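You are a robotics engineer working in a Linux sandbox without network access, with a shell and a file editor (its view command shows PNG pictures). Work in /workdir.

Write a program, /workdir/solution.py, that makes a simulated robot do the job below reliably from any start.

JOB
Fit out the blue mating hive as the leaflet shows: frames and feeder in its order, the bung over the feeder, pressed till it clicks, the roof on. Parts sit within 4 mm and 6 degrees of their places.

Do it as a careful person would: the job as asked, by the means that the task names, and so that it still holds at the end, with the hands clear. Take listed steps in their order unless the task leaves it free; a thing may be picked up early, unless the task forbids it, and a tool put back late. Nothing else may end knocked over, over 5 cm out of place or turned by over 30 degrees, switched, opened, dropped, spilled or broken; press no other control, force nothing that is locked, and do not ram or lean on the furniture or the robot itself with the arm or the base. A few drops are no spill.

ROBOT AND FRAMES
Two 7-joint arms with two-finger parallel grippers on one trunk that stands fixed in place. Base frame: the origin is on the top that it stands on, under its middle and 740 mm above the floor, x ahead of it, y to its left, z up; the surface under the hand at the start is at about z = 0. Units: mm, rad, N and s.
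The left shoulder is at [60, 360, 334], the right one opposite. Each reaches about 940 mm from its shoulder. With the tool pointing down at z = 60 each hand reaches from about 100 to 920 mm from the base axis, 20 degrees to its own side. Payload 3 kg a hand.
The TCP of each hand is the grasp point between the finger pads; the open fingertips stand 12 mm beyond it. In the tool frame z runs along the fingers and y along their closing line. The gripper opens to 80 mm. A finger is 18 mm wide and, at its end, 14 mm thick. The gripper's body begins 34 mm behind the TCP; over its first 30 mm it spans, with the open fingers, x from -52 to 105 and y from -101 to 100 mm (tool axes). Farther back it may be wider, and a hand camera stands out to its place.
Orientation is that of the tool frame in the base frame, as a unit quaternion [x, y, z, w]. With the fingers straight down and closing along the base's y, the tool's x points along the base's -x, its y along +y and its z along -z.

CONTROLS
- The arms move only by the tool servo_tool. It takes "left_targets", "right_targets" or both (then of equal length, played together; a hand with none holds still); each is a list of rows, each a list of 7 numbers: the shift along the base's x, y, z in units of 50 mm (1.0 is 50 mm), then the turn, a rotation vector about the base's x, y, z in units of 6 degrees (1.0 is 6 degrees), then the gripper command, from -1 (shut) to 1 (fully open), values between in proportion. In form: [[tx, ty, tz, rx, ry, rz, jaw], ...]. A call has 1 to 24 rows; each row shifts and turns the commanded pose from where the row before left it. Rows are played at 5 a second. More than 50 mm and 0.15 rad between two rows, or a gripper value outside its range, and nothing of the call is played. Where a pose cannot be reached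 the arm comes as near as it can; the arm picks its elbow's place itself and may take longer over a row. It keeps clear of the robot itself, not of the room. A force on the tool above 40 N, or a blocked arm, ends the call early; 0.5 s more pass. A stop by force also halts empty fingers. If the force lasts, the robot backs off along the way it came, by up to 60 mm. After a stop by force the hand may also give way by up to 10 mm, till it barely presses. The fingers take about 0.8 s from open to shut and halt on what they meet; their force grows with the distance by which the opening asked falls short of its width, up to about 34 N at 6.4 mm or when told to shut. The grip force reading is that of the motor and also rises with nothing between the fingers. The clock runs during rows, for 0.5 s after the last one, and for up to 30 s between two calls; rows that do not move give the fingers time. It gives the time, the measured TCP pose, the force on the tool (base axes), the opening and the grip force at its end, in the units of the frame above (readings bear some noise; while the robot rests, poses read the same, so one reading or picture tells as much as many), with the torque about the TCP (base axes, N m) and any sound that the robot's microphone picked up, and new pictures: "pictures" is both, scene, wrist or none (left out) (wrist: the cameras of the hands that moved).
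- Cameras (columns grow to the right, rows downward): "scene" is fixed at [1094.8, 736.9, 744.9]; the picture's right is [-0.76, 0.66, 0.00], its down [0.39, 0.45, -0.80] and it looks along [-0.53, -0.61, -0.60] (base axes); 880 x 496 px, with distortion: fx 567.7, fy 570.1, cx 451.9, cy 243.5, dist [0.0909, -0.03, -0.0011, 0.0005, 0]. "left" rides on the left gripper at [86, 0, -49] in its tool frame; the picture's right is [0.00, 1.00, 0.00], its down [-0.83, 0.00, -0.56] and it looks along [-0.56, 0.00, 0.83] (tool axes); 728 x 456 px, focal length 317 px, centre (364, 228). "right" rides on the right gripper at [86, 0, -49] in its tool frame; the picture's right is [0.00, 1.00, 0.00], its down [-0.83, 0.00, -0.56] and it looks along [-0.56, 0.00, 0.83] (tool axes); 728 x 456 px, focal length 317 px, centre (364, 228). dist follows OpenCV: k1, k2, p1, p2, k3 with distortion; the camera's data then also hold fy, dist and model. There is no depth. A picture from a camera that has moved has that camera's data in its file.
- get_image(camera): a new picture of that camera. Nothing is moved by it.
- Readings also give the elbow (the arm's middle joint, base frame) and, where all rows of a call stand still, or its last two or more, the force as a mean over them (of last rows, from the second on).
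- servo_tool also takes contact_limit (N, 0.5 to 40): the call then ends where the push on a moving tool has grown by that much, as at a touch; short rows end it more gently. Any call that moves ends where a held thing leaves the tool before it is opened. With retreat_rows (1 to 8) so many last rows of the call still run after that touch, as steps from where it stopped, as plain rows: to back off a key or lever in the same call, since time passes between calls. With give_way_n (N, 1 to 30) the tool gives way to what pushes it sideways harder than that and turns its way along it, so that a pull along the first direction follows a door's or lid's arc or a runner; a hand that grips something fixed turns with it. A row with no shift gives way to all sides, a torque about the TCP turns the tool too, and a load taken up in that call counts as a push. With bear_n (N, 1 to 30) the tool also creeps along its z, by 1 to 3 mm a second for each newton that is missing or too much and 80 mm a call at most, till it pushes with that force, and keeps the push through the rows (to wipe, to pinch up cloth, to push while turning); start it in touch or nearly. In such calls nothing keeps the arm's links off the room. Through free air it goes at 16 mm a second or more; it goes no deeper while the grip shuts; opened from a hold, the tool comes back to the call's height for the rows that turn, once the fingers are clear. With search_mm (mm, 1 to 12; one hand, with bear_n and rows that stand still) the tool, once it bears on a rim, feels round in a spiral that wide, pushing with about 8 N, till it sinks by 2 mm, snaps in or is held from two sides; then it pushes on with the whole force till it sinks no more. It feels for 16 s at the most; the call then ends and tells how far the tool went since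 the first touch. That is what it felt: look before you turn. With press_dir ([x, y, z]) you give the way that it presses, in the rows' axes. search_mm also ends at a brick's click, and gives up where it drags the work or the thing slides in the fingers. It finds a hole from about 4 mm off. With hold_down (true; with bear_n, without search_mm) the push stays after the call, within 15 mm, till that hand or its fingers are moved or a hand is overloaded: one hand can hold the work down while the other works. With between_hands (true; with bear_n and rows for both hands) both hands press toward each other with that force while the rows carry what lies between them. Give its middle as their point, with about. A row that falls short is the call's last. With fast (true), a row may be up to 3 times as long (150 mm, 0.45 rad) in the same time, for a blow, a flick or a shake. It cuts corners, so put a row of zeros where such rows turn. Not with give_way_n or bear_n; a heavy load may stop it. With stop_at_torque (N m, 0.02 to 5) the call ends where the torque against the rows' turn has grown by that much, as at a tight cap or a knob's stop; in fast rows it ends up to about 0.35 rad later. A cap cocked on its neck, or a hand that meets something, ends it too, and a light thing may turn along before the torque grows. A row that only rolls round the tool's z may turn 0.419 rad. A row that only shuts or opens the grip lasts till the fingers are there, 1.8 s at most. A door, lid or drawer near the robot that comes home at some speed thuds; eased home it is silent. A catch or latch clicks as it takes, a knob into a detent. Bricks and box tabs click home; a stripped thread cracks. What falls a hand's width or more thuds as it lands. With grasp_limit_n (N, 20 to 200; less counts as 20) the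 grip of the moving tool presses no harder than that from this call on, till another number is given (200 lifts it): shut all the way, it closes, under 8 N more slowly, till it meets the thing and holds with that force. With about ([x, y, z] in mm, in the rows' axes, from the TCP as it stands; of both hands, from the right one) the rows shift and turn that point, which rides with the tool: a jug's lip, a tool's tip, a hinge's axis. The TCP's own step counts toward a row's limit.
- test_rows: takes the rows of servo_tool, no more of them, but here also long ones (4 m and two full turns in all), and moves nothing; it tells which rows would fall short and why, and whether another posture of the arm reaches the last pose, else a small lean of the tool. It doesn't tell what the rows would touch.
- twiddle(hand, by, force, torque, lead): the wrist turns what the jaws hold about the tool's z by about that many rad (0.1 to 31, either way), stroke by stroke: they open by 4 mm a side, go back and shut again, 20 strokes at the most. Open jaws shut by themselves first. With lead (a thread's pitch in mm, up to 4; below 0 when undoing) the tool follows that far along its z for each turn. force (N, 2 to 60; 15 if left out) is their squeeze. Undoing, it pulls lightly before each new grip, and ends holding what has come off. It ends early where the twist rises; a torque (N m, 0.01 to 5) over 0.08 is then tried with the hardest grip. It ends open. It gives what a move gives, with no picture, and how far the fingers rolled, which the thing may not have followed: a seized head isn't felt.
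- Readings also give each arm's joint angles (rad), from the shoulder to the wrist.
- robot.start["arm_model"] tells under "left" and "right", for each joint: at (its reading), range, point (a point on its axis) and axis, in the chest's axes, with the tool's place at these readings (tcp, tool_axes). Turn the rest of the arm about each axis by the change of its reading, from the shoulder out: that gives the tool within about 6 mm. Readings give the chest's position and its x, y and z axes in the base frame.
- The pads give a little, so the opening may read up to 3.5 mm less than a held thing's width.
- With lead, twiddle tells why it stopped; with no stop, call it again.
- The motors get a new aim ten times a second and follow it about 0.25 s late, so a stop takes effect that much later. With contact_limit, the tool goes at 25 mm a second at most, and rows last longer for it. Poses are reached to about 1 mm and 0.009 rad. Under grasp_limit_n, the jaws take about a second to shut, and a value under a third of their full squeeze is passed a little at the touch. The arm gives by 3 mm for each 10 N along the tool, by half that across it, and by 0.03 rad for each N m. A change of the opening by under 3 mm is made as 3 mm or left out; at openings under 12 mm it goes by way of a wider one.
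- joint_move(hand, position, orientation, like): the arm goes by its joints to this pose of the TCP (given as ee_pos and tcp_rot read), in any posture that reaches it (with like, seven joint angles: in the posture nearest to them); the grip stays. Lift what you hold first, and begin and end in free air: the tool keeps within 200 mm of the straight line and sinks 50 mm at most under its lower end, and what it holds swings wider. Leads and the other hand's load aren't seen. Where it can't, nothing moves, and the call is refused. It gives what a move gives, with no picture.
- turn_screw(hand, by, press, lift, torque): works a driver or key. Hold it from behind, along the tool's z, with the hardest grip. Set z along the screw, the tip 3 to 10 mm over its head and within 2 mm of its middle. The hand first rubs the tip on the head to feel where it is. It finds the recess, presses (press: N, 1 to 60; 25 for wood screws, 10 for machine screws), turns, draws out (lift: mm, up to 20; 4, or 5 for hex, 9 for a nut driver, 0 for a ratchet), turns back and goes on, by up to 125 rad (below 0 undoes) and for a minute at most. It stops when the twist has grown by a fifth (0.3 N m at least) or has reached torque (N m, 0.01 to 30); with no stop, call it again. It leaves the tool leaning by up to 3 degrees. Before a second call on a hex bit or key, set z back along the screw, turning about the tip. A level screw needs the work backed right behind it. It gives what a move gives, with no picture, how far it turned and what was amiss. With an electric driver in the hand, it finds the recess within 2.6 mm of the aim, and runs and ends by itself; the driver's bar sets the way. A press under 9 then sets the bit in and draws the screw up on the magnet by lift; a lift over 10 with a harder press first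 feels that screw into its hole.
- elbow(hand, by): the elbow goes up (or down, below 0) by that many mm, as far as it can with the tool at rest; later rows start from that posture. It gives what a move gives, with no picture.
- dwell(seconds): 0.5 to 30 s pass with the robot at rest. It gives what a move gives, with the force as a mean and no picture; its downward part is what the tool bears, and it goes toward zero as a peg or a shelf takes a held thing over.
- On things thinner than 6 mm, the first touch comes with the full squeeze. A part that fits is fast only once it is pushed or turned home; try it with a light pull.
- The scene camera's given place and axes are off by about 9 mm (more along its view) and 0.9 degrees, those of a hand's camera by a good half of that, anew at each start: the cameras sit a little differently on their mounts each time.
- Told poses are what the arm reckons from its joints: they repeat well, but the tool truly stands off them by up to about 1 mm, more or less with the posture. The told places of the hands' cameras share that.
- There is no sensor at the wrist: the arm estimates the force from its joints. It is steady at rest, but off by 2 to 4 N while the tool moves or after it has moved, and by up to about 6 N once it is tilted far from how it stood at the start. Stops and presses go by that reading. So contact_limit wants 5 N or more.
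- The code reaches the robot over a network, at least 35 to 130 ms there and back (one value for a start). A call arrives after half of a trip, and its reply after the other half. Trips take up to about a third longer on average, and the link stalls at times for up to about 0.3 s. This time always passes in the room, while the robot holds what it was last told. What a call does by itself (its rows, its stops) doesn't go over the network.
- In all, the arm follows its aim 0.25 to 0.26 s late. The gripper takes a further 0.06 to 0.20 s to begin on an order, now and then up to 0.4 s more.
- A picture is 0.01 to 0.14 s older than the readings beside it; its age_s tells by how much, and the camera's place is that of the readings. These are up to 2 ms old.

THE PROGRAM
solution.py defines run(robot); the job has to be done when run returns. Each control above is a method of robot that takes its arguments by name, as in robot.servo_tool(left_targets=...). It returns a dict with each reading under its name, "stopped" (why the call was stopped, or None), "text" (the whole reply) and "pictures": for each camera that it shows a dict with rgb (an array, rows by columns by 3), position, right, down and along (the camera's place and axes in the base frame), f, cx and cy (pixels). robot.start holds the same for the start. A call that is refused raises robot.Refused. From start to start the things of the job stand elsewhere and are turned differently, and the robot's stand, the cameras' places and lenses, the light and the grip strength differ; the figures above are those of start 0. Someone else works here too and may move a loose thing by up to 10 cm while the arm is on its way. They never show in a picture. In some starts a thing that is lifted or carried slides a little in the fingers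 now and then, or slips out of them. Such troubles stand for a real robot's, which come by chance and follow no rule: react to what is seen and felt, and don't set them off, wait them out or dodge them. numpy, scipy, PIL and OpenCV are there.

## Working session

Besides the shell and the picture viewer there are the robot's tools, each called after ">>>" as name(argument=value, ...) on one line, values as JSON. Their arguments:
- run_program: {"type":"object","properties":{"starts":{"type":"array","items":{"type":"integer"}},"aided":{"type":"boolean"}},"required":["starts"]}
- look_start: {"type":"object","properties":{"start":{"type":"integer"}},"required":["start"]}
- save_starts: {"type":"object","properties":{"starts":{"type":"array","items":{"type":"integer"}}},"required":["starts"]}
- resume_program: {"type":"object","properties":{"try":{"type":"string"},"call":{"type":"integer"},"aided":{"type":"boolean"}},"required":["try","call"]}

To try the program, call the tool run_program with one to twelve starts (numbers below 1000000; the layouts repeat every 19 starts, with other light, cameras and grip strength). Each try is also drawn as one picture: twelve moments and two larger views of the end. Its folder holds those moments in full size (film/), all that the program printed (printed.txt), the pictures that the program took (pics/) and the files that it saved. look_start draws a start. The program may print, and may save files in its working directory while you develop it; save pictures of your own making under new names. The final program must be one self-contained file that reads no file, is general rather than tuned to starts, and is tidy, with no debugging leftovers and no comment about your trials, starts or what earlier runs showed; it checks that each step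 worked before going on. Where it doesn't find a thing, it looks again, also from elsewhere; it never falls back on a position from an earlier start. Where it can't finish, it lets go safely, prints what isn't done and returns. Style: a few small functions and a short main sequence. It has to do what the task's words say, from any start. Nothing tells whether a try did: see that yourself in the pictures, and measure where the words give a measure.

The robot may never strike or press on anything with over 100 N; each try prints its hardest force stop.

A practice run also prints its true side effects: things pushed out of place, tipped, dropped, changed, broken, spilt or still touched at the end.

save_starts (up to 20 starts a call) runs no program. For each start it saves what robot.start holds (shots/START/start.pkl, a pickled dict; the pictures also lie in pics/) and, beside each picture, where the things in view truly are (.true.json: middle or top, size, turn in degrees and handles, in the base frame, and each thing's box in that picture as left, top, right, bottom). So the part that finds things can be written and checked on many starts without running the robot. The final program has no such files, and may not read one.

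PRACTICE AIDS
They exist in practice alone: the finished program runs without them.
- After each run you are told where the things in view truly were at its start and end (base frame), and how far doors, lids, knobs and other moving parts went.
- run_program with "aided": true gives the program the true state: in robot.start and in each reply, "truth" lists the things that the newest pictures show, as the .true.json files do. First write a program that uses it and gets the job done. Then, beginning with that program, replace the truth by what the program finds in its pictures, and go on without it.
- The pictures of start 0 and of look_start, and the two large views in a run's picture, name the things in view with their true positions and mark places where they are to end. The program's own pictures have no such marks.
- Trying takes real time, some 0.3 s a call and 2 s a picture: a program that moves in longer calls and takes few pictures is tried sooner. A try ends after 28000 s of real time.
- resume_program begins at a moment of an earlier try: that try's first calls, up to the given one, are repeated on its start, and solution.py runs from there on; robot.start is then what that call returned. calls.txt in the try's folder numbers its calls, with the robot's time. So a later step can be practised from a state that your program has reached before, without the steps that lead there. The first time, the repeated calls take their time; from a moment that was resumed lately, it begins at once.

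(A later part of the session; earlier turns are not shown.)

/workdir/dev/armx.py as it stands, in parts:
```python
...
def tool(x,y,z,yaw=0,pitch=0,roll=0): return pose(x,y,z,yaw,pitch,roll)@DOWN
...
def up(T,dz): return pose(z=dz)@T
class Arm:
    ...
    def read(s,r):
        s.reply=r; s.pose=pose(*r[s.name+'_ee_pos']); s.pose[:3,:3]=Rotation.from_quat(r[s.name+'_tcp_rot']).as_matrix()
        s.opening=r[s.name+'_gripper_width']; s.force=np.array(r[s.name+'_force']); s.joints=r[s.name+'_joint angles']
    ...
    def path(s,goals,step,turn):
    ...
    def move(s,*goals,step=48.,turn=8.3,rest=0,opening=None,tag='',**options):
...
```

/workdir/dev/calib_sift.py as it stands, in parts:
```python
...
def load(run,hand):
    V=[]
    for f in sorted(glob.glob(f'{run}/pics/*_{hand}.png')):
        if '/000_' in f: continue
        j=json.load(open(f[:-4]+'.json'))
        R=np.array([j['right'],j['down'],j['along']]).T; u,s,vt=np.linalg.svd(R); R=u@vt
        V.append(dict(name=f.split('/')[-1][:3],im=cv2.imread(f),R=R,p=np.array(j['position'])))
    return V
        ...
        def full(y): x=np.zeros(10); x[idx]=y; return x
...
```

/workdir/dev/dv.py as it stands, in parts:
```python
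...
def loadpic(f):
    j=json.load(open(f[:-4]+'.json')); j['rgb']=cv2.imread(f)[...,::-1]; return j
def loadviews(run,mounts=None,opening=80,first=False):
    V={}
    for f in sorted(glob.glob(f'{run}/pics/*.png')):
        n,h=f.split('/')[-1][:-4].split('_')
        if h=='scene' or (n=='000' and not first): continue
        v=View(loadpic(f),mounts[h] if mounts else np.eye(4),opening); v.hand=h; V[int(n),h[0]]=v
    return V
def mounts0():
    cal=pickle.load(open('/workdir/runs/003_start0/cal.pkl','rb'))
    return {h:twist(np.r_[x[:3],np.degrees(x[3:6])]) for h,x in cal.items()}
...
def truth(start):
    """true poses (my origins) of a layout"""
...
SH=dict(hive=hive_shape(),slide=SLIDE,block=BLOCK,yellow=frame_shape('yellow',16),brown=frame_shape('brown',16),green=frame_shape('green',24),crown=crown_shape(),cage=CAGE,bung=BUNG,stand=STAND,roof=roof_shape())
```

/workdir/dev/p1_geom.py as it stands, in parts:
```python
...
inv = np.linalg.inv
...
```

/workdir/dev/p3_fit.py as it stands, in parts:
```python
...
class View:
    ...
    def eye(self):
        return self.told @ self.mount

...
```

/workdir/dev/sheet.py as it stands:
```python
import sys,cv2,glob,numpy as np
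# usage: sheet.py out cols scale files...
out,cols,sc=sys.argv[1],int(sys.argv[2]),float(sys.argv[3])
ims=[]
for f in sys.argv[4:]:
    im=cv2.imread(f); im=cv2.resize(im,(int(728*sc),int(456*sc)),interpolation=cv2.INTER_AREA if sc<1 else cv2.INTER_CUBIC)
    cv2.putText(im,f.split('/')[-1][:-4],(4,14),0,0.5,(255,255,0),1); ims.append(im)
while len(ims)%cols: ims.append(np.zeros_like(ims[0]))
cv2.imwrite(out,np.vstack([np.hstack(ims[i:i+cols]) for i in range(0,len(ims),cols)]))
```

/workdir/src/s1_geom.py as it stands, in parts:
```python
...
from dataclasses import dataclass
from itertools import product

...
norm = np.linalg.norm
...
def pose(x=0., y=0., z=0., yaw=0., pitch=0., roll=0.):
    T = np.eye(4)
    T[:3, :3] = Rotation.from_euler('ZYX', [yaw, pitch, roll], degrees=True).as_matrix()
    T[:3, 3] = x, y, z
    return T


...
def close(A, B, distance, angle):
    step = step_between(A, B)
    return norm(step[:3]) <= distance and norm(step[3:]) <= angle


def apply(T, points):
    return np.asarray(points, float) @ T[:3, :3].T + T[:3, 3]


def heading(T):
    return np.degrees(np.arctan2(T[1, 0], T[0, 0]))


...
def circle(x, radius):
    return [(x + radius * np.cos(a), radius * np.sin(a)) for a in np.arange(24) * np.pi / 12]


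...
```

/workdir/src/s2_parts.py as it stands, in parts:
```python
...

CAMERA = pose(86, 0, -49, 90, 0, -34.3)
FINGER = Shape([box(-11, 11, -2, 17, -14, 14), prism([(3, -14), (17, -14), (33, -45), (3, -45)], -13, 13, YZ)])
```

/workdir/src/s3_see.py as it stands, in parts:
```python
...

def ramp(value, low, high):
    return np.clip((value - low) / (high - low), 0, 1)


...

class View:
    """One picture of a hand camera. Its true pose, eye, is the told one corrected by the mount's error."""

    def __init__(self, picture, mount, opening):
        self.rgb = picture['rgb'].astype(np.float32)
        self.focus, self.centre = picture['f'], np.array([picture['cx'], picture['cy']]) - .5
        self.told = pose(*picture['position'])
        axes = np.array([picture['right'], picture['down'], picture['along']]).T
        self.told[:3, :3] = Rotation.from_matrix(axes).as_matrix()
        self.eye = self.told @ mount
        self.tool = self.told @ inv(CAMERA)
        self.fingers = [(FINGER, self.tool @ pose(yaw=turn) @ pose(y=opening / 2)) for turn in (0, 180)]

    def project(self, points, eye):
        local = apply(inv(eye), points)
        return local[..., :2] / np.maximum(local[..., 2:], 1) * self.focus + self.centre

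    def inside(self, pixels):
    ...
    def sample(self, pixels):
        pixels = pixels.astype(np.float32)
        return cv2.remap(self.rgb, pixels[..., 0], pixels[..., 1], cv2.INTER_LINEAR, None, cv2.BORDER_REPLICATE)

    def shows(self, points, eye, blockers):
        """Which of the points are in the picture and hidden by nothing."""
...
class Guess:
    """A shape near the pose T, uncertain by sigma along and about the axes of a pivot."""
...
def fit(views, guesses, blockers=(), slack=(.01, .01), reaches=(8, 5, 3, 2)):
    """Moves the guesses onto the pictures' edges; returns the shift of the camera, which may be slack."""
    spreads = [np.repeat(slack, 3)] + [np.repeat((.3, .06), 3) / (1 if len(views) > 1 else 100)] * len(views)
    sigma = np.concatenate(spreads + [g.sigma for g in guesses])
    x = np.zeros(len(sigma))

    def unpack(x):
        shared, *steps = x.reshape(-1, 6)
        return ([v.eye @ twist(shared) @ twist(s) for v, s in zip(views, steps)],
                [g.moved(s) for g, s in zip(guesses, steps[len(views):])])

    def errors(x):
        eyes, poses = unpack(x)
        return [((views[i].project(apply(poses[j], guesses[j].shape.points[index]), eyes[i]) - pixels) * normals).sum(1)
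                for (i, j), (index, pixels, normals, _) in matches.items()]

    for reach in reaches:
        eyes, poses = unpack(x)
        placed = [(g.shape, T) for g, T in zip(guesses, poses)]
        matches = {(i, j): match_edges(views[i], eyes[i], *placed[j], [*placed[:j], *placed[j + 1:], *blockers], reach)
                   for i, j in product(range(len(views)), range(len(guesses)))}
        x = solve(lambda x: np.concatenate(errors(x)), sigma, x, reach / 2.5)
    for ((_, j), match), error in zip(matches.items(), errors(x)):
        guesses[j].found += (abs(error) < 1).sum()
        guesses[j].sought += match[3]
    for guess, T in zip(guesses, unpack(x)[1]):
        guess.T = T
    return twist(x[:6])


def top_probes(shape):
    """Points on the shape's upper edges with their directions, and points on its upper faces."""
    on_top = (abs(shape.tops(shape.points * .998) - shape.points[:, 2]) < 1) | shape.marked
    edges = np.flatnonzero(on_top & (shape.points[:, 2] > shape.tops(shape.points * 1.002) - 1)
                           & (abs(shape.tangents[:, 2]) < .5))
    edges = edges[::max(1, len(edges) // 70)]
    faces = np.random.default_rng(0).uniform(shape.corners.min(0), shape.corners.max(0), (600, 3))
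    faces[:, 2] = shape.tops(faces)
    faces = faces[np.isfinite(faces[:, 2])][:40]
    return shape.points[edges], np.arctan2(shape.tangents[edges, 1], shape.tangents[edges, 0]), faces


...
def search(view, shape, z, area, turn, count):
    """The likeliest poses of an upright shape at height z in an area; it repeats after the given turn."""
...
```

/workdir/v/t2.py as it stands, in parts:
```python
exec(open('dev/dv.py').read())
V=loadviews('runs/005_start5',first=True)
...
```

```bash
cd /workdir; python3 - <<'E'
import re
s=open('src/s3_see.py').read()
a=s.index('class View:'); b=s.index('    def project(')
s=s[:a]+'''class View:
    """One picture of a hand camera, with the poses of the tool and of the camera (eye)."""

    def __init__(self, picture, tool_pose, mount, opening):
        self.rgb = picture['rgb'].astype(np.float32)
        self.focus, self.centre = picture['f'], np.array([picture['cx'], picture['cy']]) - .5
        self.tool, self.eye = tool_pose, tool_pose @ mount
        self.fingers = [(FINGER, tool_pose @ pose(yaw=turn) @ pose(y=opening / 2)) for turn in (0, 180)]

'''+s[b:]
open('src/s3_see.py','w').write(s)
s=open('src/s2_parts.py').read().replace("CAMERA = pose(86, 0, -49, 90, 0, -34.3)\n",""); open('src/s2_parts.py','w').write(s)
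s=open('dev/dv.py').read()
s=s.replace("def loadviews(","""CAMERA=pose(86,0,-49,90,0,-34.3)
def mkview(j,mount=np.eye(4),opening=80):
    told=pose(*j['position']); told[:3,:3]=Rotation.from_matrix(np.array([j['right'],j['down'],j['along']]).T).as_matrix()
    return View(j,told@inv(CAMERA),CAMERA@mount,opening)
def loadviews(""").replace("v=View(loadpic(f),","v=mkview(loadpic(f),")
open('dev/dv.py','w').write(s)
E
cat > v/t3.py <<'E'
exec(open('dev/dv.py').read())
import matplotlib; matplotlib.use('Agg'); import matplotlib.pyplot as plt
sets=[]
for st in (5,15,2,10,13,9):
    V=loadviews(f'runs/005_start{st}',first=True); H=dict(truth(st))['hive']
    for h in 'lr':
        ks=[k for k in V if k[1]==h and 0<k[0]<=11]
        g=Guess(SH['hive'],H,(10,10,.2,.05,.05,3)); m=fit([V[k] for k in ks],[g],slack=(8,.6),reaches=(16,10,6,4,3,2,2))
        for k in V:
            if k[1]==h and k[0]<=11: V[k].eye=V[k].eye@m; sets.append((st,k,V[k]))
for k,v in loadviews('runs/003_start0',mounts0()).items(): sets.append((0,k,v))
pickle.dump([(st,k,v.rgb.astype(np.uint8),v.tool,v.eye) for st,k,v in sets],open('v/sets.pkl','wb'))
for st in range(19):
    d=pickle.load(open(f'shots/{st}/start.pkl','rb'))
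    for h in ('left','right'): sets.append((st,(-1,h[0]),mkview(d['pictures'][h])))
C={}
for st,k,v in sets:
    TT=truth(st); items=[(SH[n],T) for n,T in TT]
    for i,(n,T) in enumerate(TT):
        g=Guess(SH[n],T,(3,3,.3,.1,.1,1)); fit([v],[g],items[:i]+items[i+1:],slack=(5,.3) if k[0]<0 else (.5,.1),reaches=(12,8,5,3,2) if k[0]<0 else (4,3,2)) 
        if g.support<.6 or g.found<25: continue
        m=None
        if k[0]<0:
            g=Guess(SH[n],T,(3,3,.3,.1,.1,1)); eye=v.eye@fit([v],[g],items[:i]+items[i+1:],slack=(5,.3),reaches=(12,8,5,3,2))
        else: eye=v.eye
        f=top_probes(SH[n])[2]; p=apply(g.T,f); ok=v.shows(p,eye,[(SH[n],g.T)]+items[:i]+items[i+1:])
        if ok.sum()<8: continue
        C.setdefault(n,[]).append(np.median(v.sample(v.project(p[ok],eye)[None])[0],0))
    for n,p in (('table',[(680,y,0) for y in range(-200,500,30)]),('mat',apply(dict(TT)['stand'],[(x,-40,10) for x in range(-100,30,10)]))):
        p=np.array(p,float); ok=v.shows(p,v.eye,items)
        if ok.sum()>4: C.setdefault(n,[]).append(np.median(v.sample(v.project(p[ok],v.eye)[None])[0],0))
pickle.dump(C,open('v/col.pkl','wb'))
fig,ax=plt.subplots(1,2,figsize=(16,9))
cols=dict(hive='b',slide='gray',block='r',yellow='y',brown='k',green='g',crown='tan',cage='orange',bung='purple',stand='brown',roof='c',table='pink',mat='olive')
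for n,c in C.items():
    r,g,b=np.log(np.array(c)+6).T; ax[0].scatter(r-g,b-g,c=cols[n],s=12,label=n); ax[1].scatter(r-g,g,c=cols[n],s=12)
ax[0].legend(); [a.grid() for a in ax]; plt.tight_layout(); plt.savefig('v/a.png',dpi=90)
E
python3 v/t3.py
```

```text
Traceback (most recent call last):
  File "/workdir/v/t3.py", line 2, in <module>
    import matplotlib; matplotlib.use('Agg'); import matplotlib.pyplot as plt
    ^^^^^^^^^^^^^^^^^
ModuleNotFoundError: No module named 'matplotlib'
```

```bash
cd /workdir; python3 - <<'E'
s=open('v/t3.py').read()
s=s.replace("import matplotlib; matplotlib.use('Agg'); import matplotlib.pyplot as plt\n","")
s=s[:s.index('fig,ax')]
open('v/t3.py','w').write(s)
E
cat > v/plot.py <<'E'
import pickle,numpy as np,cv2
C=pickle.load(open('v/col.pkl','rb'))
cols=dict(hive=(255,0,0),slide=(150,150,150),block=(0,0,255),yellow=(0,210,210),brown=(0,0,0),green=(0,160,0),crown=(100,160,200),cage=(0,140,255),bung=(160,0,160),stand=(30,60,130),roof=(220,220,0),table=(200,170,255),mat=(0,110,110))
im=np.full((800,1500,3),255,np.uint8)
fx=lambda w:int((w+1)*270); f1=lambda p:int((0.6-p)*400); f2=lambda g:int((5.7-g)*290)
for w in np.arange(-1,1.7,.2):
    for o in (0,750): cv2.line(im,(fx(w)+o,0),(fx(w)+o,800),(220,220,220)); cv2.putText(im,'%.1f'%w,(fx(w)+o,795),0,.4,(0,0,0))
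for p in np.arange(-1.4,.7,.2): cv2.line(im,(0,f1(p)),(740,f1(p)),(220,220,220)); cv2.putText(im,'%.1f'%p,(0,f1(p)),0,.4,(0,0,0))
for p in np.arange(3,5.7,.25): cv2.line(im,(750,f2(p)),(1500,f2(p)),(220,220,220)); cv2.putText(im,'%.2f'%p,(750,f2(p)),0,.4,(0,0,0))
for i,(n,c) in enumerate(C.items()):
    cv2.putText(im,n,(640,20+16*i),0,.5,cols[n])
    for r,g,b in np.log(np.array(c)+6):
        cv2.circle(im,(fx(r-g),f1(b-g)),3,cols[n],-1); cv2.circle(im,(fx(r-g)+750,f2(g)),3,cols[n],-1)
cv2.imwrite('v/a.png',im)
E
time python3 v/t3.py && python3 v/plot.py
```

```text
real	0m33.558s
user	0m35.889s
sys	0m0.566s
```

View /workdir/v/a.png

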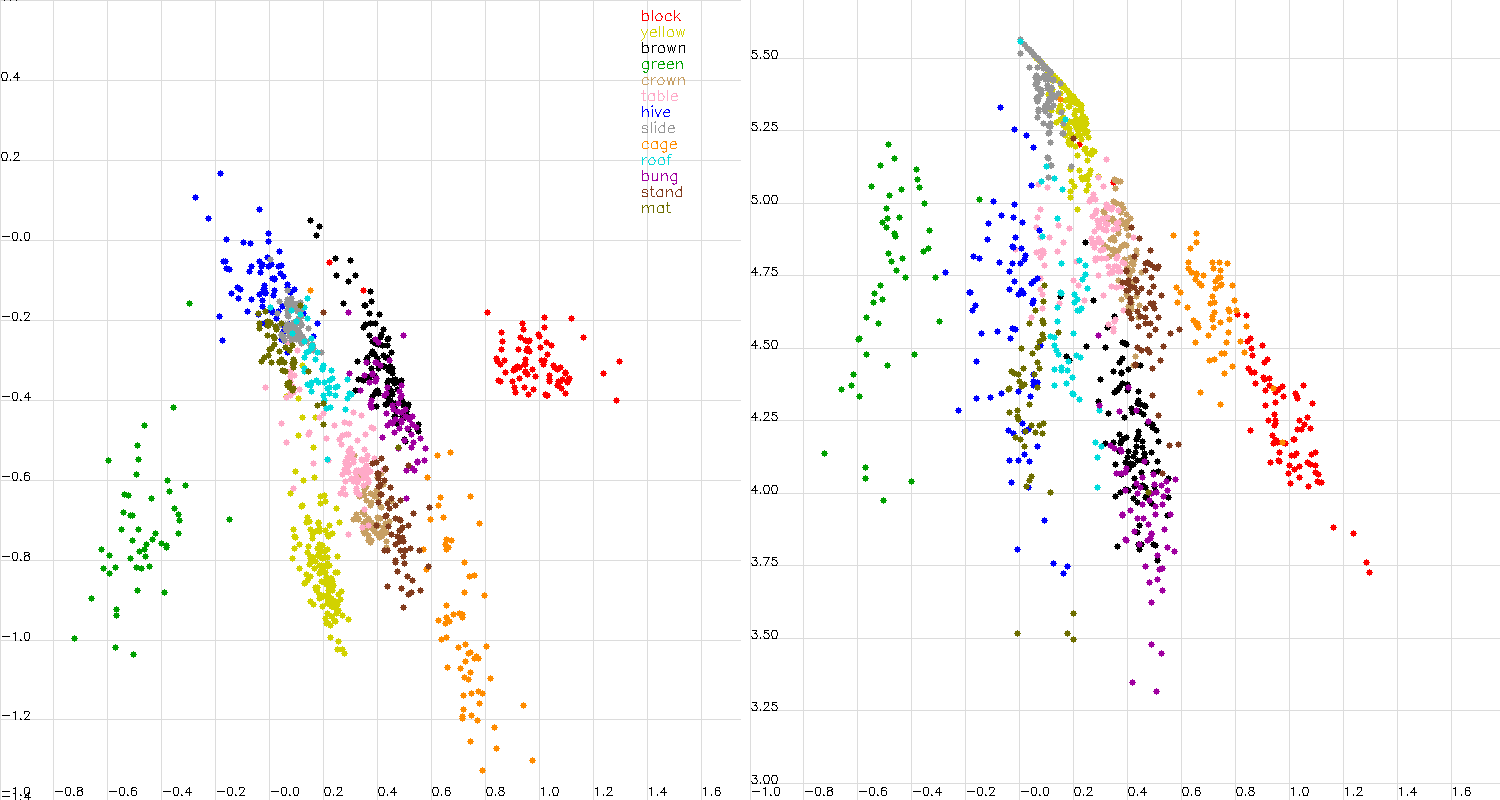

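```bash
cd /workdir; python3 - <<'E'
s=open('src/s3_see.py').read()
a=s.index('def ramp'); b=s.index('class View:')
s=s[:a]+'''# The ranges of log(red / green), log(blue / green) and log(green).
COLOURS = {'blue': [(-.7, .08), (-.22, .7), (2, 6)], 'white': [(-.04, .2), (-.32, .05), (4.9, 6)],
           'red': [(.72, 2), (-.5, 0), (2, 6)], 'orange': [(.56, 1.5), (-2, -.55), (3, 6)],
           'yellow': [(0, .28), (-1.6, -.55), (4.6, 6)], 'green': [(-1.5, -.25), (-1.6, -.35), (2, 6)],
           'brown': [(.28, .65), (-.54, -.05), (2, 4.5)], 'wood': [(.28, .6), (-1, -.52), (3.9, 6)],
           'metal': [(-.1, .27), (-.44, .1), (2, 6)]}


def likeness(rgb, colour):
    """0 to 1 for each pixel: how well it suits the named colour."""
    r, g, b = np.moveaxis(np.log(rgb + 6), -1, 0)
    fits = [np.clip(1 + np.minimum(value - low, high - value) / fade, 0, 1)
            for value, (low, high), fade in zip((r - g, b - g, g), COLOURS[colour], (.08, .12, .3))]
    return fits[0] * fits[1] * fits[2]


'''+s[b:]
s+='''

def tint(view, shape, T, blockers):
    """How well the upper faces of a shape at T have its colour, as far as they are seen."""
    points = apply(T, top_probes(shape)[2])
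    points = points[view.shows(points, view.eye, [(shape, T), *blockers])]
    if not len(points):
        return 0.
    return likeness(view.sample(view.project(points, view.eye)[None]), shape.colour).mean()
'''
s=s.replace("def top_probes(shape):","@cache\ndef top_probes(shape):")
open('src/s3_see.py','w').write(s)
s=open('src/s1_geom.py').read().replace("from itertools","from functools import cache\nfrom itertools"); open('src/s1_geom.py','w').write(s)
E
cat >> dev/dv.py <<'E'
def loadsets():
    out=[]
    for st,k,rgb,T,eye in pickle.load(open('/workdir/v/sets.pkl','rb')):
        out.append((st,k,View(dict(rgb=rgb,f=317,cx=364,cy=228),T,inv(T)@eye,80)))
    return out
TURN=dict(hive=180,slide=360,block=360,yellow=180,brown=180,green=180,crown=360,cage=180,bung=1,stand=180,roof=180)
FLOOR=dict(hive=0,slide=10,block=10,yellow=116,brown=116,green=116,crown=10,cage=11,bung=21,stand=0,roof=10)
E
cat > v/t4.py <<'E'
exec(open('dev/dv.py').read())
cv2.setNumThreads(1)
print({n:(len(top_probes(s)[0]),len(top_probes(s)[2]),len(s.points)) for n,s in SH.items()})
for st,k,v in loadsets():
    if k[0]!=1: continue
    TT=truth(st); c=v.eye[:3,3]; area=[(200,740),(c[1]-520,c[1]+520)]
    for n in SH:
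        t=time.time(); C=search(v,SH[n],FLOOR[n],area,TURN[n],6 if n in('yellow','brown') else 4); t1=time.time()-t; R=[]
        for T in C:
            g=Guess(SH[n],T,(5,5,2,1,1,5)); fit([v],[g],reaches=(4,3,2))
            ok=any(m==n and norm((g.T-U)[:2,3])<7 and (n=='bung' or abs((heading(g.T)-heading(U)+TURN[n]/2)%TURN[n]-TURN[n]/2)<6) for m,U in TT)
            R.append('%s%.2f/%.2f(%d)'%('*' if ok else ' ',g.support,tint(v,SH[n],g.T,()),g.found))
        vis=[round(v.shows(apply(U,top_probes(SH[n])[0]),v.eye,()).mean(),1) for m,U in TT if m==n]
        if max(vis)>.3: print(st,k[1],n,'vis',*vis,'%.1f %.1f'%(t1,time.time()-t-t1),' '.join(R))
E
OMP_NUM_THREADS=1 python3 v/t4.py
```

```text
{'hive': (72, 40, 2209), 'slide': (93, 40, 596), 'block': (125, 40, 516), 'yellow': (100, 40, 312), 'brown': (100, 40, 312), 'green': (100, 40, 312), 'crown': (71, 40, 770), 'cage': (110, 40, 452), 'bung': (48, 40, 240), 'stand': (93, 40, 352), 'roof': (71, 40, 1566)}
5 l hive vis 0.5 0.3 0.1 *0.96/0.95(406)  0.65/0.90(269)  0.54/0.72(209)  0.59/0.76(258)
5 l slide vis 1.0 0.3 0.0 *0.93/1.00(262)  0.57/0.98(148)  0.51/0.95(84)  0.48/0.86(105)
5 l block vis 1.0 0.4 0.0 *0.90/0.96(126)  0.42/0.74(63)
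5 l yellow vis 1.0 1.0 1.0 0.2 0.0 *0.90/0.97(113) *0.93/1.00(118) *0.88/0.94(110)
5 l brown vis 1.0 1.0 0.2 0.1 *0.94/0.99(117) *0.95/1.00(121)  0.46/0.86(56)  0.55/0.92(67)  0.71/0.69(88)  0.75/0.78(93)
5 l green vis 1.0 0.2 0.0 *0.96/0.91(120)  0.54/0.53(67)  0.52/0.52(66)
5 l crown vis 0.9 0.2 0.0 *0.93/0.93(331)  0.54/1.00(189)  0.57/0.90(198)  0.52/0.98(181)
5 l cage vis 1.0 0.2 0.0 *0.57/1.00(74)  0.49/0.52(62)  0.42/0.55(54)  0.48/0.95(63)
5 l bung vis 1.0 0.0 0.0 *0.73/0.92(61)  0.57/0.75(52)  0.55/0.77(48)
5 l stand vis 1.0 0.2 0.0  0.49/0.94(88) *0.70/0.61(126)  0.34/0.98(68)  0.41/0.98(81)
5 r slide vis 0.9 0.3 0.0 *0.93/1.00(199)  0.60/0.85(120)  0.40/0.64(99)  0.45/0.79(100)
5 r cage vis 1.0 0.2 0.0 *0.62/0.90(83)  0.47/0.60(71)  0.50/0.92(87)  0.38/0.79(65)
5 r bung vis 1.0 0.0 0.0 *0.72/0.96(68)  0.00/0.00(0)
5 r stand vis 1.0 0.2 0.0 *0.80/0.69(175)  0.32/0.99(45)  0.32/0.99(64)  0.35/1.00(70)
5 r roof vis 1.0 0.2 0.0 *0.90/0.97(321)  0.62/0.86(216)  0.43/0.86(177)  0.61/0.70(215)
15 l hive vis 0.6 0.2 0.1 *0.93/0.96(488)  0.61/0.92(351)  0.37/0.77(219)  0.49/0.84(228)
15 l slide vis 0.9 0.3 0.0 *0.98/1.00(264)  0.67/1.00(166)
15 l block vis 1.0 0.4 0.0 *0.85/0.88(145)  0.67/0.77(122)
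15 l yellow vis 1.0 1.0 1.0 0.2 0.0 *0.90/1.00(114) *0.90/1.00(113) *0.94/1.00(120)
15 l brown vis 1.0 1.0 0.2 0.1 *0.92/0.99(117) *0.90/1.00(114)  0.78/0.98(98)  0.36/0.74(45)  0.65/0.84(103)  0.67/0.85(107)
15 l green vis 1.0 0.2 0.0 *0.93/0.94(118)  0.46/0.63(58)  0.57/0.53(66)
15 l crown vis 1.0 0.2 0.0 *0.81/0.97(260)  0.51/0.97(163)  0.42/0.92(148)  0.47/0.70(152)
15 l cage vis 1.0 0.2 0.0 *0.88/0.95(123)
15 l bung vis 1.0 0.0 0.0 *0.75/0.97(66)  0.47/0.95(41)  0.35/0.88(34)  0.44/0.97(39)
15 l stand vis 1.0 0.2 0.0 *0.72/0.90(149)  0.40/1.00(85)  0.34/0.98(68)  0.43/0.98(88)
15 r slide vis 0.7 0.3 0.0 *0.94/1.00(165)  0.45/0.51(107)  0.53/1.00(81)  0.53/1.00(84)
15 r cage vis 1.0 0.2 0.0 *0.89/0.93(132)  0.28/0.61(37)  0.34/0.52(46)  0.39/0.88(50)
15 r bung vis 1.0 0.0 0.0 *0.79/0.98(70)
15 r stand vis 1.0 0.2 0.0 *0.91/0.77(198)  0.28/1.00(56)  0.41/0.98(73)  0.29/0.99(57)
15 r roof vis 1.0 0.2 0.0 *0.98/0.89(348)
2 l hive vis 0.6 0.2 0.1 *0.90/0.94(439)  0.43/0.85(245)  0.52/0.95(272)  0.36/0.78(238)
2 l slide vis 0.9 0.3 0.0 *0.78/1.00(168)  0.76/1.00(171)  0.38/0.85(94)  0.51/0.93(114)
2 l block vis 1.0 0.4 0.0 *0.95/0.97(180)  0.67/0.81(128)  0.60/0.81(116)
2 l yellow vis 1.0 1.0 1.0 0.2 0.0 *0.89/1.00(109) *0.60/1.00(75) *0.94/1.00(117)
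2 l brown vis 1.0 1.0 0.2 0.0 *0.93/0.98(115) *0.94/0.91(144)  0.80/0.89(126)  0.86/0.27(104)
2 l green vis 1.0 0.2 0.0 *0.95/0.94(112)
2 l crown vis 1.0 0.3 0.0 *0.97/0.94(274)  0.45/1.00(156)  0.48/0.98(185)  0.48/0.98(185)
2 r hive vis 1.0 0.2 0.1 *0.93/0.87(772)  0.54/0.77(452)  0.49/0.72(413)  0.43/0.85(323)
2 r slide vis 0.8 0.3 0.0 *0.89/1.00(168)  0.53/0.98(108)  0.57/0.91(125)  0.59/0.67(157)
2 r block vis 1.0 0.4 0.0 *0.87/0.89(138)  0.58/0.87(98)
2 r yellow vis 0.0 0.0 0.4 0.2 0.0  0.50/0.98(55)  0.54/0.95(65)  0.40/0.99(48)  0.42/0.99(51)  0.52/0.81(64)  0.53/0.71(65)
2 r brown vis 1.0 0.0 0.2 0.0 *0.93/1.00(118)  0.56/0.66(72)  0.66/0.40(104)  0.77/0.42(121)
2 r crown vis 0.4 0.2 0.0  0.52/0.99(135)  0.36/0.56(138)  0.35/0.56(134)  0.39/0.64(135)
2 r cage vis 1.0 0.2 0.0 *0.93/0.81(100)  0.76/0.55(71)  0.30/0.73(51)  0.69/0.50(55)
2 r bung vis 1.0 0.0 0.0  0.44/0.89(37)  0.00/0.00(0)  0.49/0.91(40)  0.00/0.00(0)
2 r stand vis 1.0 0.2 0.0 *0.92/0.80(125)  0.35/0.99(72)  0.35/0.98(70)  0.31/1.00(62)
2 r roof vis 1.0 0.2 0.1 *0.92/0.95(366)  0.60/0.95(241)  0.44/0.85(175)  0.31/0.98(116)
10 l hive vis 1.0 0.2 0.1 *0.94/0.86(710)  0.55/0.77(437)  0.45/0.72(315)  0.31/0.80(225)
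10 l slide vis 1.0 0.3 0.0 *0.92/1.00(207)  0.78/1.00(164)
10 l block vis 1.0 0.4 0.0 *0.96/0.95(136)  0.49/0.86(71)
10 l yellow vis 1.0 1.0 1.0 0.2 0.0 *0.92/1.00(117) *0.93/0.94(118) *0.91/0.85(115)
10 l brown vis 1.0 1.0 0.2 0.0 *0.89/0.98(113) *0.90/0.98(114)  0.68/0.81(86)  0.46/0.89(56)
10 l green vis 1.0 0.2 0.0 *0.95/0.90(121)  0.46/0.54(59)
10 l crown vis 1.0 0.2 0.0 *0.80/0.95(257)  0.48/1.00(155)  0.49/1.00(156)  0.45/0.95(146)
10 l cage vis 1.0 0.2 0.0 *0.92/0.95(135)  0.55/0.64(70)  0.49/0.55(59)  0.38/0.78(51)
10 l bung vis 1.0 0.0 0.0 *0.77/0.91(70)  0.62/0.78(56)  0.36/1.00(33)  0.43/0.87(35)
10 l stand vis 1.0 0.2 0.0 *0.78/0.84(140)  0.40/1.00(79)  0.25/1.00(50)  0.53/0.93(96)
10 l roof vis 0.4 0.2 0.1  0.45/0.74(192)  0.54/0.71(230)  0.36/0.65(122)  0.46/0.50(164)
10 r slide vis 1.0 0.3 0.0 *0.93/1.00(248)  0.71/0.95(180)
10 r cage vis 0.9 0.2 0.0 *0.87/0.97(109)  0.79/0.00(27)  0.49/0.50(59)  0.47/0.54(64)
10 r bung vis 1.0 0.0 0.0 *0.80/0.88(72)  0.00/0.00(0)
10 r stand vis 1.0 0.2 0.0 *0.80/0.78(144)  0.37/0.98(74)  0.61/0.95(125)  0.46/1.00(93)
10 r roof vis 0.9 0.2 0.0 *0.98/0.80(327)  0.65/0.86(213)  0.43/0.76(140)  0.70/0.71(238)
13 l hive vis 0.9 0.2 0.1 *0.96/0.91(696)  0.56/0.79(427)  0.49/0.79(381)
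13 l slide vis 1.0 0.3 0.0 *0.92/1.00(218)  0.77/1.00(170)
13 l block vis 1.0 0.4 0.0 *0.96/0.96(135)  0.54/0.87(79)
13 l yellow vis 0.7 0.6 0.6 0.2 0.0  0.73/0.85(83) *0.88/0.98(76)  0.65/0.73(76)  0.84/0.92(70)  0.67/0.90(62)  0.58/0.74(62)
13 l brown vis 0.5 0.9 0.2 0.0  0.82/0.99(101)  0.54/0.57(62)  0.52/0.58(50)  0.48/0.87(58)  0.44/0.86(53)  0.43/0.90(52)
13 l green vis 0.8 0.2 0.0  0.88/0.97(90)  0.54/0.74(45)  0.54/0.68(51)  0.42/0.56(51)
13 l crown vis 1.0 0.2 0.0 *0.94/0.93(360)  0.43/0.95(150)  0.40/1.00(138)  0.63/0.73(242)
13 l cage vis 1.0 0.2 0.0 *0.93/0.99(136)  0.54/0.87(96)
13 l bung vis 1.0 0.0 0.0 *0.73/0.94(65)  0.60/0.90(54)  0.40/0.85(31)  0.38/1.00(38)
13 l stand vis 1.0 0.2 0.0 *0.83/0.87(149)  0.42/1.00(75)  0.46/0.95(83)  0.61/0.97(121)
13 r slide vis 1.0 0.3 0.0 *0.94/1.00(222)  0.59/0.95(125)
13 r cage vis 1.0 0.2 0.0 *0.89/0.85(115)  0.52/0.82(85)  0.52/0.94(93)  0.55/0.88(73)
13 r bung vis 1.0 0.0 0.0 *0.74/0.93(65)
13 r stand vis 1.0 0.2 0.0 *0.96/0.71(172)  0.47/1.00(95)  0.61/0.86(109)  0.38/0.99(76)
13 r roof vis 1.0 0.2 0.1 *0.97/0.97(343)  0.71/0.87(251)  0.45/0.84(160)  0.34/0.62(188)
9 l hive vis 0.9 0.2 0.1 *0.95/0.87(690)  0.49/0.72(397)  0.38/0.92(272)  0.50/0.71(408)
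9 l slide vis 0.8 0.3 0.0 *0.85/1.00(171)  0.51/0.98(106)  0.44/0.93(88)  0.46/0.81(91)
9 l block vis 1.0 0.4 0.0 *0.91/0.95(115)  0.60/0.80(85)
9 l yellow vis 1.0 1.0 1.0 0.2 0.0 *0.93/1.00(117) *0.93/1.00(118) *0.89/0.95(113)
9 l brown vis 1.0 1.0 0.2 0.0 *0.93/0.99(118) *0.91/0.98(116)  0.56/0.84(71)  0.57/0.71(71)  0.53/0.75(66)  0.47/0.66(58)
9 l green vis 1.0 0.2 0.0 *0.94/0.89(119)  0.52/0.45(66)  0.51/0.50(65)  0.69/0.80(89)
9 l crown vis 1.0 0.3 0.0 *0.84/0.95(268)  0.48/0.99(155)  0.48/0.93(155)  0.37/0.97(118)
9 l cage vis 1.0 0.2 0.0 *0.87/0.99(123)  0.60/0.63(85)  0.50/0.96(66)  0.59/0.58(71)
9 l bung vis 1.0 0.0 0.0 *0.75/0.71(63)  0.61/0.55(52)  0.00/0.00(0)  0.48/0.84(40)
9 l stand vis 1.0 0.2 0.0 *0.75/0.83(150)  0.33/0.98(65)  0.45/0.99(90)  0.28/0.95(55)
9 r slide vis 1.0 0.3 0.0 *0.94/1.00(260)  0.78/1.00(208)  0.58/0.93(158)  0.40/0.88(104)
9 r cage vis 1.0 0.2 0.0 *0.91/0.93(141)  0.36/0.93(47)  0.67/0.88(105)  0.42/0.95(64)
9 r bung vis 1.0 0.0 0.0 *0.82/0.84(75)  0.00/0.00(0)  0.31/0.86(25)
9 r stand vis 1.0 0.2 0.0 *0.89/0.80(161)  0.51/0.95(103)  0.56/0.93(120)  0.28/1.00(55)
9 r roof vis 1.0 0.2 0.1 *0.98/0.92(346)  0.63/0.88(225)  0.53/0.74(189)  0.35/0.82(152)
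```

```bash
cd /workdir; cat > dev/e4.py <<'E'

def probe(a,G):
    poses=a.path([up(G,max(0,300-G[2,3]))],400,90)+[G]; rows=[]; A=a.aim
    for P in poses:
        rows.append([*((P[:3,3]-A[:3,3])/50).tolist(),*(Rotation.from_matrix(P[:3,:3]@A[:3,:3].T).as_rotvec(degrees=True)/6).tolist(),1.]); A=P
    r=a.robot.test_rows(**{a.name+'_targets':rows}); t=r.get(a.name+' hand would fall short')
    return (t or 'ok') if t is None or str(len(rows)) in t.split('(')[0] else 'okend '+t
def run(robot):
    L=Arm(robot,'left'); R=Arm(robot,'right'); f=open('probe.txt','w'); t0=time.time()
    L.move(tool(300,620,450,0,0),step=90,turn=16,fast=True); R.move(tool(480,-100,350,45,0),step=90,turn=16,fast=True)
    for x in (330,370,410):
        for y in (250,300,350,400):
            for z in (160,300):
                for yaw in (0,90,180): print('R',x,y,z,yaw,0,probe(R,tool(x,y,z,yaw)),file=f)
    for x in (660,700,740):
        for y in (-150,0,100):
            for lean in (-20,-28): print('R',x,y,30,180,lean,probe(R,tool(x,y,30,180,lean)),file=f)
    R.move(tool(300,-620,450,0,0),step=90,turn=16,fast=True); L.move(tool(480,200,350,-45,0),step=90,turn=16,fast=True)
    for x in (250,300,340):
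        for y in (200,360,500,700):
            for yaw in (0,-90,-160): print('L',x,y,120,yaw,0,probe(L,tool(x,y,120,yaw)),file=f)
    for x in (400,500,600):
        for y in (-150,-250,-350):
            print('L',x,y,60,-90,0,probe(L,tool(x,y,60,-90)),file=f)
    for x in (660,700,740):
        for y in (0,100,300,450,600):
            for lean in (-20,-28): print('L',x,y,30,180,lean,probe(L,tool(x,y,30,180,lean)),file=f)
    f.close(); print('real',time.time()-t0)
    L.move(tool(530,330,450,0,30),step=90,turn=16,fast=True,rest=1,pictures='wrist'); R.move(tool(530,-230,450,0,30),step=90,turn=16,fast=True,rest=1,pictures='wrist')
    r=robot.get_image(camera='left'); print(r.keys(), r['text'][:200], {k:v for k,v in r['pictures']['left'].items() if k!='rgb'})
E
cat dev/p1_geom.py dev/armx.py dev/e4.py > solution.py
```

```text
(no output)
```

>>> run_program(starts=[8])

```text
start 8: the program ran to its end; ended at 24 s after 172 calls; force stops 0; side effects: none; picture: runs/006_start8/film.png
truly, at the start (base frame, mm): hive body middle [371.0, 250.0, 79.0], turned 92.0 degrees; floor slide middle [572.0, 193.0, 21.0], turned -3.0 degrees; entrance block middle [651.0, 331.0, 20.0], turned 83.0 degrees; yellow wax frame middle [349.0, 592.0, 69.0], turned 84.0 degrees; brown comb frame middle [340.0, 513.0, 69.0], turned 84.0 degrees; brown comb frame middle [357.0, 672.0, 69.0], turned 84.0 degrees; yellow wax frame middle [362.0, 712.0, 69.0], turned 84.0 degrees; yellow wax frame middle [344.0, 553.0, 69.0], turned 84.0 degrees; frame feeder middle [353.0, 632.0, 69.0], turned 84.0 degrees; crown board middle [530.0, 592.0, 24.0], turned 84.0 degrees; queen cage middle [604.0, 15.0, 46.0], turned 36.0 degrees; hive roof middle [487.0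, -213.0, 49.0], turned 122.0 degrees; cork bung middle [451.0, -5.0, 32.0], turned 92.0 degrees; front hive board middle [575.0, 239.0, 5.0], turned 87.0 degrees; left hive board middle [495.0, -112.0, 33.0], turned 92.0 degrees; right hive board middle [440.0, 602.0, 54.0], turned 84.0 degrees
truly, at the end (base frame, mm): hive body middle [371.0, 250.0, 79.0], turned 92.0 degrees; floor slide middle [572.0, 193.0, 21.0], turned -3.0 degrees; entrance block middle [651.0, 331.0, 20.0], turned 83.0 degrees; yellow wax frame middle [349.0, 592.0, 69.0], turned 84.0 degrees; brown comb frame middle [340.0, 513.0, 69.0], turned 84.0 degrees; brown comb frame middle [357.0, 672.0, 69.0], turned 84.0 degrees; yellow wax frame middle [362.0, 712.0, 69.0], turned 84.0 degrees; yellow wax frame middle [344.0, 553.0, 69.0], turned 84.0 degrees; frame feeder middle [353.0, 632.0, 69.0], turned 84.0 degrees; crown board middle [530.0, 592.0, 24.0], turned 84.0 degrees; queen cage middle [604.0, 15.0, 46.0], turned 36.0 degrees; hive roof middle [487.0, -213.0, 49.0], turned 122.0 degrees; cork bung middle [451.0, -5.0, 32.0], turned 92.0 degrees
l  [298.9 619.6 449.8] [-0.1 -0.5 -0.2] err [-1.1 -0.4 -0.2 -0.2 -0.5 -0.1] f [0.7 0.3 0.4] w 80.2 0.1 q7 -0.689 t 1.0 real 2.8  
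r  [480.9 -98.9 350.7] [45.  -0.2  0.2] err [ 0.9  1.1  0.7  0.3 -0.   0. ] f [ 2.  -0.6  0.7] w 80.2 0.0 q7 -0.244 t 3.0 real 6.9  
r  [ 300.9 -620.   450.8] [0.2 0.2 0. ] err [ 0.9  0.   0.8 -0.   0.2  0.2] f [ 1.8  0.3 -0.1] w 80.2 0.1 q7 -0.447 t 12.2 real 8.1  
l  [480.  199.2 349.2] [-45.    0.1  -0. ] err [ 0.  -0.8 -0.8  0.   0.1 -0. ] f [-2.8  1.   0.5] w 80.2 0.0 q7 -0.532 t 14.1 real 7.7  
real 163.87820410728455
l  [529.5 330.3 449.2] [-0.2 29.9 -0.2] err [-0.5  0.3 -0.8 -0.1 -0.1 -0.1] f [ 2.1 -0.1 -0.8] w 80.2 0.0 q7 0.068 t 21.3 real 5.2  
r  [ 530.5 -230.   450.4] [ 0.  29.9  0. ] err [ 0.5  0.   0.4  0.  -0.1 -0. ] f [ 1.9 -0.4  1.2] w 80.2 0.2 q7 0.23 t 23.5 real 7.0  
dict_keys(['stopped', 'text', 'taken', 'pictures']) taken {'position': array([479.9, 329.9, 535.1]), 'right': array([ 0.0017,  1.    , -0.0027]), 'down': array([ 0.9971, -0.0016,  0.0761]), 'along': array([ 0.0761, -0.0029, -0.9971]), 'f': 317.0, 'cx': 364.0, 'cy': 228.0, 'age_s': 0.04}
```

```bash
cd /workdir; grep -c ' ok$' runs/006_start8/probe.txt; grep -v ' ok$' runs/006_start8/probe.txt | sed 's/(1 is at the shoulder)//; s/another posture of the arm reaches the last pose/ALT/' | cut -c1-150 | head -70; python3 dev/sheet.py v/s.png 2 1 runs/006_start8/pics/17[01]_*.png; ls runs/006_start8/pics
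```

```text
100
R 330 400 160 0 0 row 2, 3 (row 2: the arm is stretched; short by 28.0 mm and 0.035 rad; ALT)
R 330 400 160 90 0 row 2, 3 (row 2: the arm is stretched; short by 28.0 mm and 0.035 rad; ALT)
R 330 400 160 180 0 row 2, 3 (row 2: the arm is stretched; short by 28.0 mm and 0.122 rad; ALT)
R 330 400 300 0 0 row 2, 3 (row 2: the arm is stretched; short by 28.0 mm and 0.035 rad; no clear posture reaches the last pose from here; it does wit
R 330 400 300 90 0 row 2, 3 (row 2: the arm is stretched; short by 28.0 mm and 0.035 rad; no clear posture reaches the last pose from here; it does wi
R 330 400 300 180 0 row 2, 3 (row 2: the arm is stretched; short by 28.0 mm and 0.122 rad; no clear posture reaches the last pose from here; it does w
R 370 400 160 0 0 row 2, 3 (row 2: the arm is stretched; short by 45.0 mm and 0.07 rad; no clear posture reaches the last pose from here; it does with
R 370 400 160 90 0 row 2, 3 (row 2: the arm is stretched; short by 44.0 mm and 0.07 rad; no clear posture reaches the last pose from here; it does wit
R 370 400 160 180 0 row 2, 3 (row 2: the arm is stretched; short by 45.0 mm and 0.192 rad; no clear posture reaches the last pose from here; it does w
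R 370 400 300 0 0 row 2, 3 (row 2: the arm is stretched; short by 45.0 mm and 0.07 rad; no clear posture reaches the last pose from here; it does with
R 370 400 300 90 0 row 2, 3 (row 2: the arm is stretched; short by 44.0 mm and 0.07 rad; no clear posture reaches the last pose from here; it does wit
R 370 400 300 180 0 row 2, 3 (row 2: the arm is stretched; short by 45.0 mm and 0.192 rad; no clear posture reaches the last pose from here; it does w
R 410 350 160 0 0 okend row 2 (row 2: the arm is stretched; short by 9.0 mm and 0.017 rad; ALT)
R 410 350 160 90 0 okend row 2 (row 2: the arm is stretched; short by 8.0 mm and 0.017 rad; ALT)
R 410 350 160 180 0 okend row 2 (row 2: the arm is stretched; short by 9.0 mm and 0.035 rad; ALT)
R 410 350 300 0 0 row 2, 3 (row 2: the arm is stretched; short by 9.0 mm and 0.017 rad; no clear posture reaches the last pose from here; it does with
R 410 350 300 90 0 row 2, 3 (row 2: the arm is stretched; short by 8.0 mm and 0.017 rad; no clear posture reaches the last pose from here; it does wit
R 410 350 300 180 0 row 2, 3 (row 2: the arm is stretched; short by 9.0 mm and 0.035 rad; no clear posture reaches the last pose from here; it does wi
R 410 400 160 0 0 row 2, 3 (row 2: the arm is stretched; short by 64.0 mm and 0.105 rad; no clear posture reaches the last pose from here; it does wit
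R 410 400 160 90 0 row 2, 3 (row 2: the arm is stretched; short by 64.0 mm and 0.105 rad; no clear posture reaches the last pose from here; it does wi
R 410 400 160 180 0 row 2, 3 (row 2: the arm is stretched; short by 64.0 mm and 0.279 rad; no clear posture reaches the last pose from here; it does w
R 410 400 300 0 0 row 2, 3 (row 2: the arm is stretched; short by 64.0 mm and 0.105 rad; no clear posture reaches the last pose from here)
R 410 400 300 90 0 row 2, 3 (row 2: the arm is stretched; short by 64.0 mm and 0.105 rad; no clear posture reaches the last pose from here)
R 410 400 300 180 0 row 2, 3 (row 2: the arm is stretched; short by 64.0 mm and 0.279 rad; no clear posture reaches the last pose from here)
R 660 0 30 180 -28 okend row 2 (row 2: the arm is stretched; short by 6.0 mm and 0.07 rad; ALT)
R 660 100 30 180 -20 row 2, 3 (row 2: the arm is stretched; short by 25.0 mm and 0.209 rad; no clear posture reaches the last pose from here; it does 
R 660 100 30 180 -28 row 2, 3 (row 2: the arm is stretched; short by 36.0 mm and 0.314 rad; no clear posture reaches the last pose from here; it does 
R 700 0 30 180 -20 row 2, 3 (row 2: the arm is stretched; short by 14.0 mm and 0.122 rad; ALT)
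R 700 0 30 180 -28 row 2, 3 (row 2: the arm is stretched; short by 28.0 mm and 0.262 rad; no clear posture reaches the last pose from here; it does wi
R 700 100 30 180 -20 row 2, 3 (row 2: the arm is stretched; short by 48.0 mm and 0.384 rad; no clear posture reaches the last pose from here)
R 700 100 30 180 -28 row 2, 3 (row 2: the arm is stretched; short by 59.0 mm and 0.454 rad; no clear posture reaches the last pose from here)
R 740 -150 30 180 -20 okend row 2 (row 2: the arm is stretched; short by 3.0 mm and 0.017 rad; ALT)
R 740 -150 30 180 -28 row 2, 3 (row 2: the arm is stretched; short by 24.0 mm and 0.209 rad; no clear posture reaches the last pose from here; it does
R 740 0 30 180 -20 row 2, 3 (row 2: the arm is stretched; short by 39.0 mm and 0.314 rad; no clear posture reaches the last pose from here; it does wi
R 740 0 30 180 -28 row 2, 3 (row 2: the arm is stretched; short by 51.0 mm and 0.419 rad; no clear posture reaches the last pose from here)
R 740 100 30 180 -20 row 2, 3 (row 2: the arm is stretched; short by 74.0 mm and 0.541 rad; no clear posture reaches the last pose from here)
R 740 100 30 180 -28 row 2, 3 (row 2: the arm is stretched; short by 82.0 mm and 0.593 rad; no clear posture reaches the last pose from here)
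L 250 200 120 0 0 row 2 (row 2: joint 2, 4 at its end ; short by 64.0 mm and 0.0 rad; ALT)
L 250 200 120 -90 0 row 2 (row 2: joint 2, 4 at its end ; short by 64.0 mm and 0.0 rad; ALT)
L 250 200 120 -160 0 row 3 (row 3: joint 2, 4 at its end ; short by 64.0 mm and 0.0 rad; ALT)
L 250 360 120 0 0 row 2 (row 2: the arm would meet the robot's body; short by 177.0 mm and 0.0 rad; ALT)
L 250 360 120 -90 0 row 1, 2 (row 1: the arm would meet the robot's body; short by 4.0 mm and 0.017 rad; ALT)
L 250 360 120 -160 0 row 3 (row 3: joint 2, 4 at its end ; short by 164.0 mm and 0.0 rad; ALT)
L 250 500 120 0 0 row 2 (row 2: the arm would meet the robot's body; short by 108.0 mm and 0.0 rad; ALT)
L 250 500 120 -90 0 row 2 (row 2: the arm would meet the robot's body; short by 108.0 mm and 0.0 rad; ALT)
L 250 500 120 -160 0 row 3 (row 3: the arm would meet the robot's body; short by 107.0 mm and 0.0 rad; ALT)
L 300 360 120 0 0 row 2 (row 2: the arm would meet the robot's body; short by 122.0 mm and 0.0 rad; ALT)
L 300 360 120 -90 0 row 2 (row 2: the arm would meet the robot's body; short by 104.0 mm and 0.0 rad; ALT)
L 300 360 120 -160 0 row 3 (row 3: the arm would meet the robot's body; short by 104.0 mm and 0.0 rad; ALT)
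L 300 500 120 -160 0 row 3 (row 3: the arm would meet the robot's body; short by 18.0 mm and 0.0 rad; ALT)
L 500 -350 60 -90 0 row 2, 3 (row 2: the arm is stretched; short by 58.0 mm and 0.087 rad; no clear posture reaches the last pose from here)
L 600 -250 60 -90 0 row 2, 3 (row 2: the arm is stretched; short by 33.0 mm and 0.052 rad; no clear posture reaches the last pose from here; it does w
L 600 -350 60 -90 0 row 2, 3 (row 2: the arm is stretched; short by 122.0 mm and 0.175 rad; no clear posture reaches the last pose from here)
L 660 0 30 180 -28 okend row 2 (row 2: the arm is stretched; short by 6.0 mm and 0.052 rad; ALT)
L 700 0 30 180 -20 row 2, 3 (row 2: the arm is stretched; short by 14.0 mm and 0.105 rad; ALT)
L 700 0 30 180 -28 row 2, 3 (row 2: the arm is stretched; short by 29.0 mm and 0.244 rad; no clear posture reaches the last pose from here; it does wi
L 700 100 30 180 -28 okend row 2 (row 2: the arm is stretched; short by 6.0 mm and 0.052 rad; ALT)
L 740 0 30 180 -20 row 2, 3 (row 2: the arm is stretched; short by 40.0 mm and 0.297 rad; no clear posture reaches the last pose from here; it does wi
L 740 0 30 180 -28 row 2, 3 (row 2: the arm is stretched; short by 54.0 mm and 0.384 rad; no clear posture reaches the last pose from here)
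L 740 100 30 180 -20 row 2, 3 (row 2: the arm is stretched; short by 13.0 mm and 0.105 rad; ALT)
L 740 100 30 180 -28 row 2, 3 (row 2: the arm is stretched; short by 30.0 mm and 0.244 rad; no clear posture reaches the last pose from here; it does 
L 740 300 30 180 -28 okend row 2 (row 2: the arm is stretched; short by 6.0 mm and 0.052 rad; ALT)
L 740 450 30 180 -28 okend row 2 (row 2: the arm is stretched; short by 10.0 mm and 0.07 rad; ALT)
L 740 600 30 180 -20 okend row 2 (row 2: the arm is stretched; short by 13.0 mm and 0.07 rad; ALT)
L 740 600 30 180 -28 row 2, 3 (row 2: the arm is stretched; short by 48.0 mm and 0.244 rad; no clear posture reaches the last pose from here; it does 
000_left.json
000_left.png
000_right.json
000_right.png
000_scene.json
000_scene.png
173_left.json
173_left.png
174_right.json
174_right.png
176_left.json
176_left.png[ WARN:0@0.009] global loadsave.cpp:275 findDecoder imread_('runs/006_start8/pics/17[01]_*.png'): can't open/read file: check file path/integrity
Traceback (most recent call last):
  File "/workdir/dev/sheet.py", line 6, in <module>
    im=cv2.imread(f); im=cv2.resize(im,(int(728*sc),int(456*sc)),interpolation=cv2.INTER_AREA if sc<1 else cv2.INTER_CUBIC)
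                         ~~~~~~~~~~^^^^^^^^^^^^^^^^^^^^^^^^^^^^^^^^^^^^^^^^^^^^^^^^^^^^^^^^^^^^^^^^^^^^^^^^^^^^^^^^^^^^^^^^
cv2.error: OpenCV(4.12.0) /io/opencv/modules/imgproc/src/resize.cpp:4208: error: (-215:Assertion failed) !ssize.empty() in function 'resize'
```

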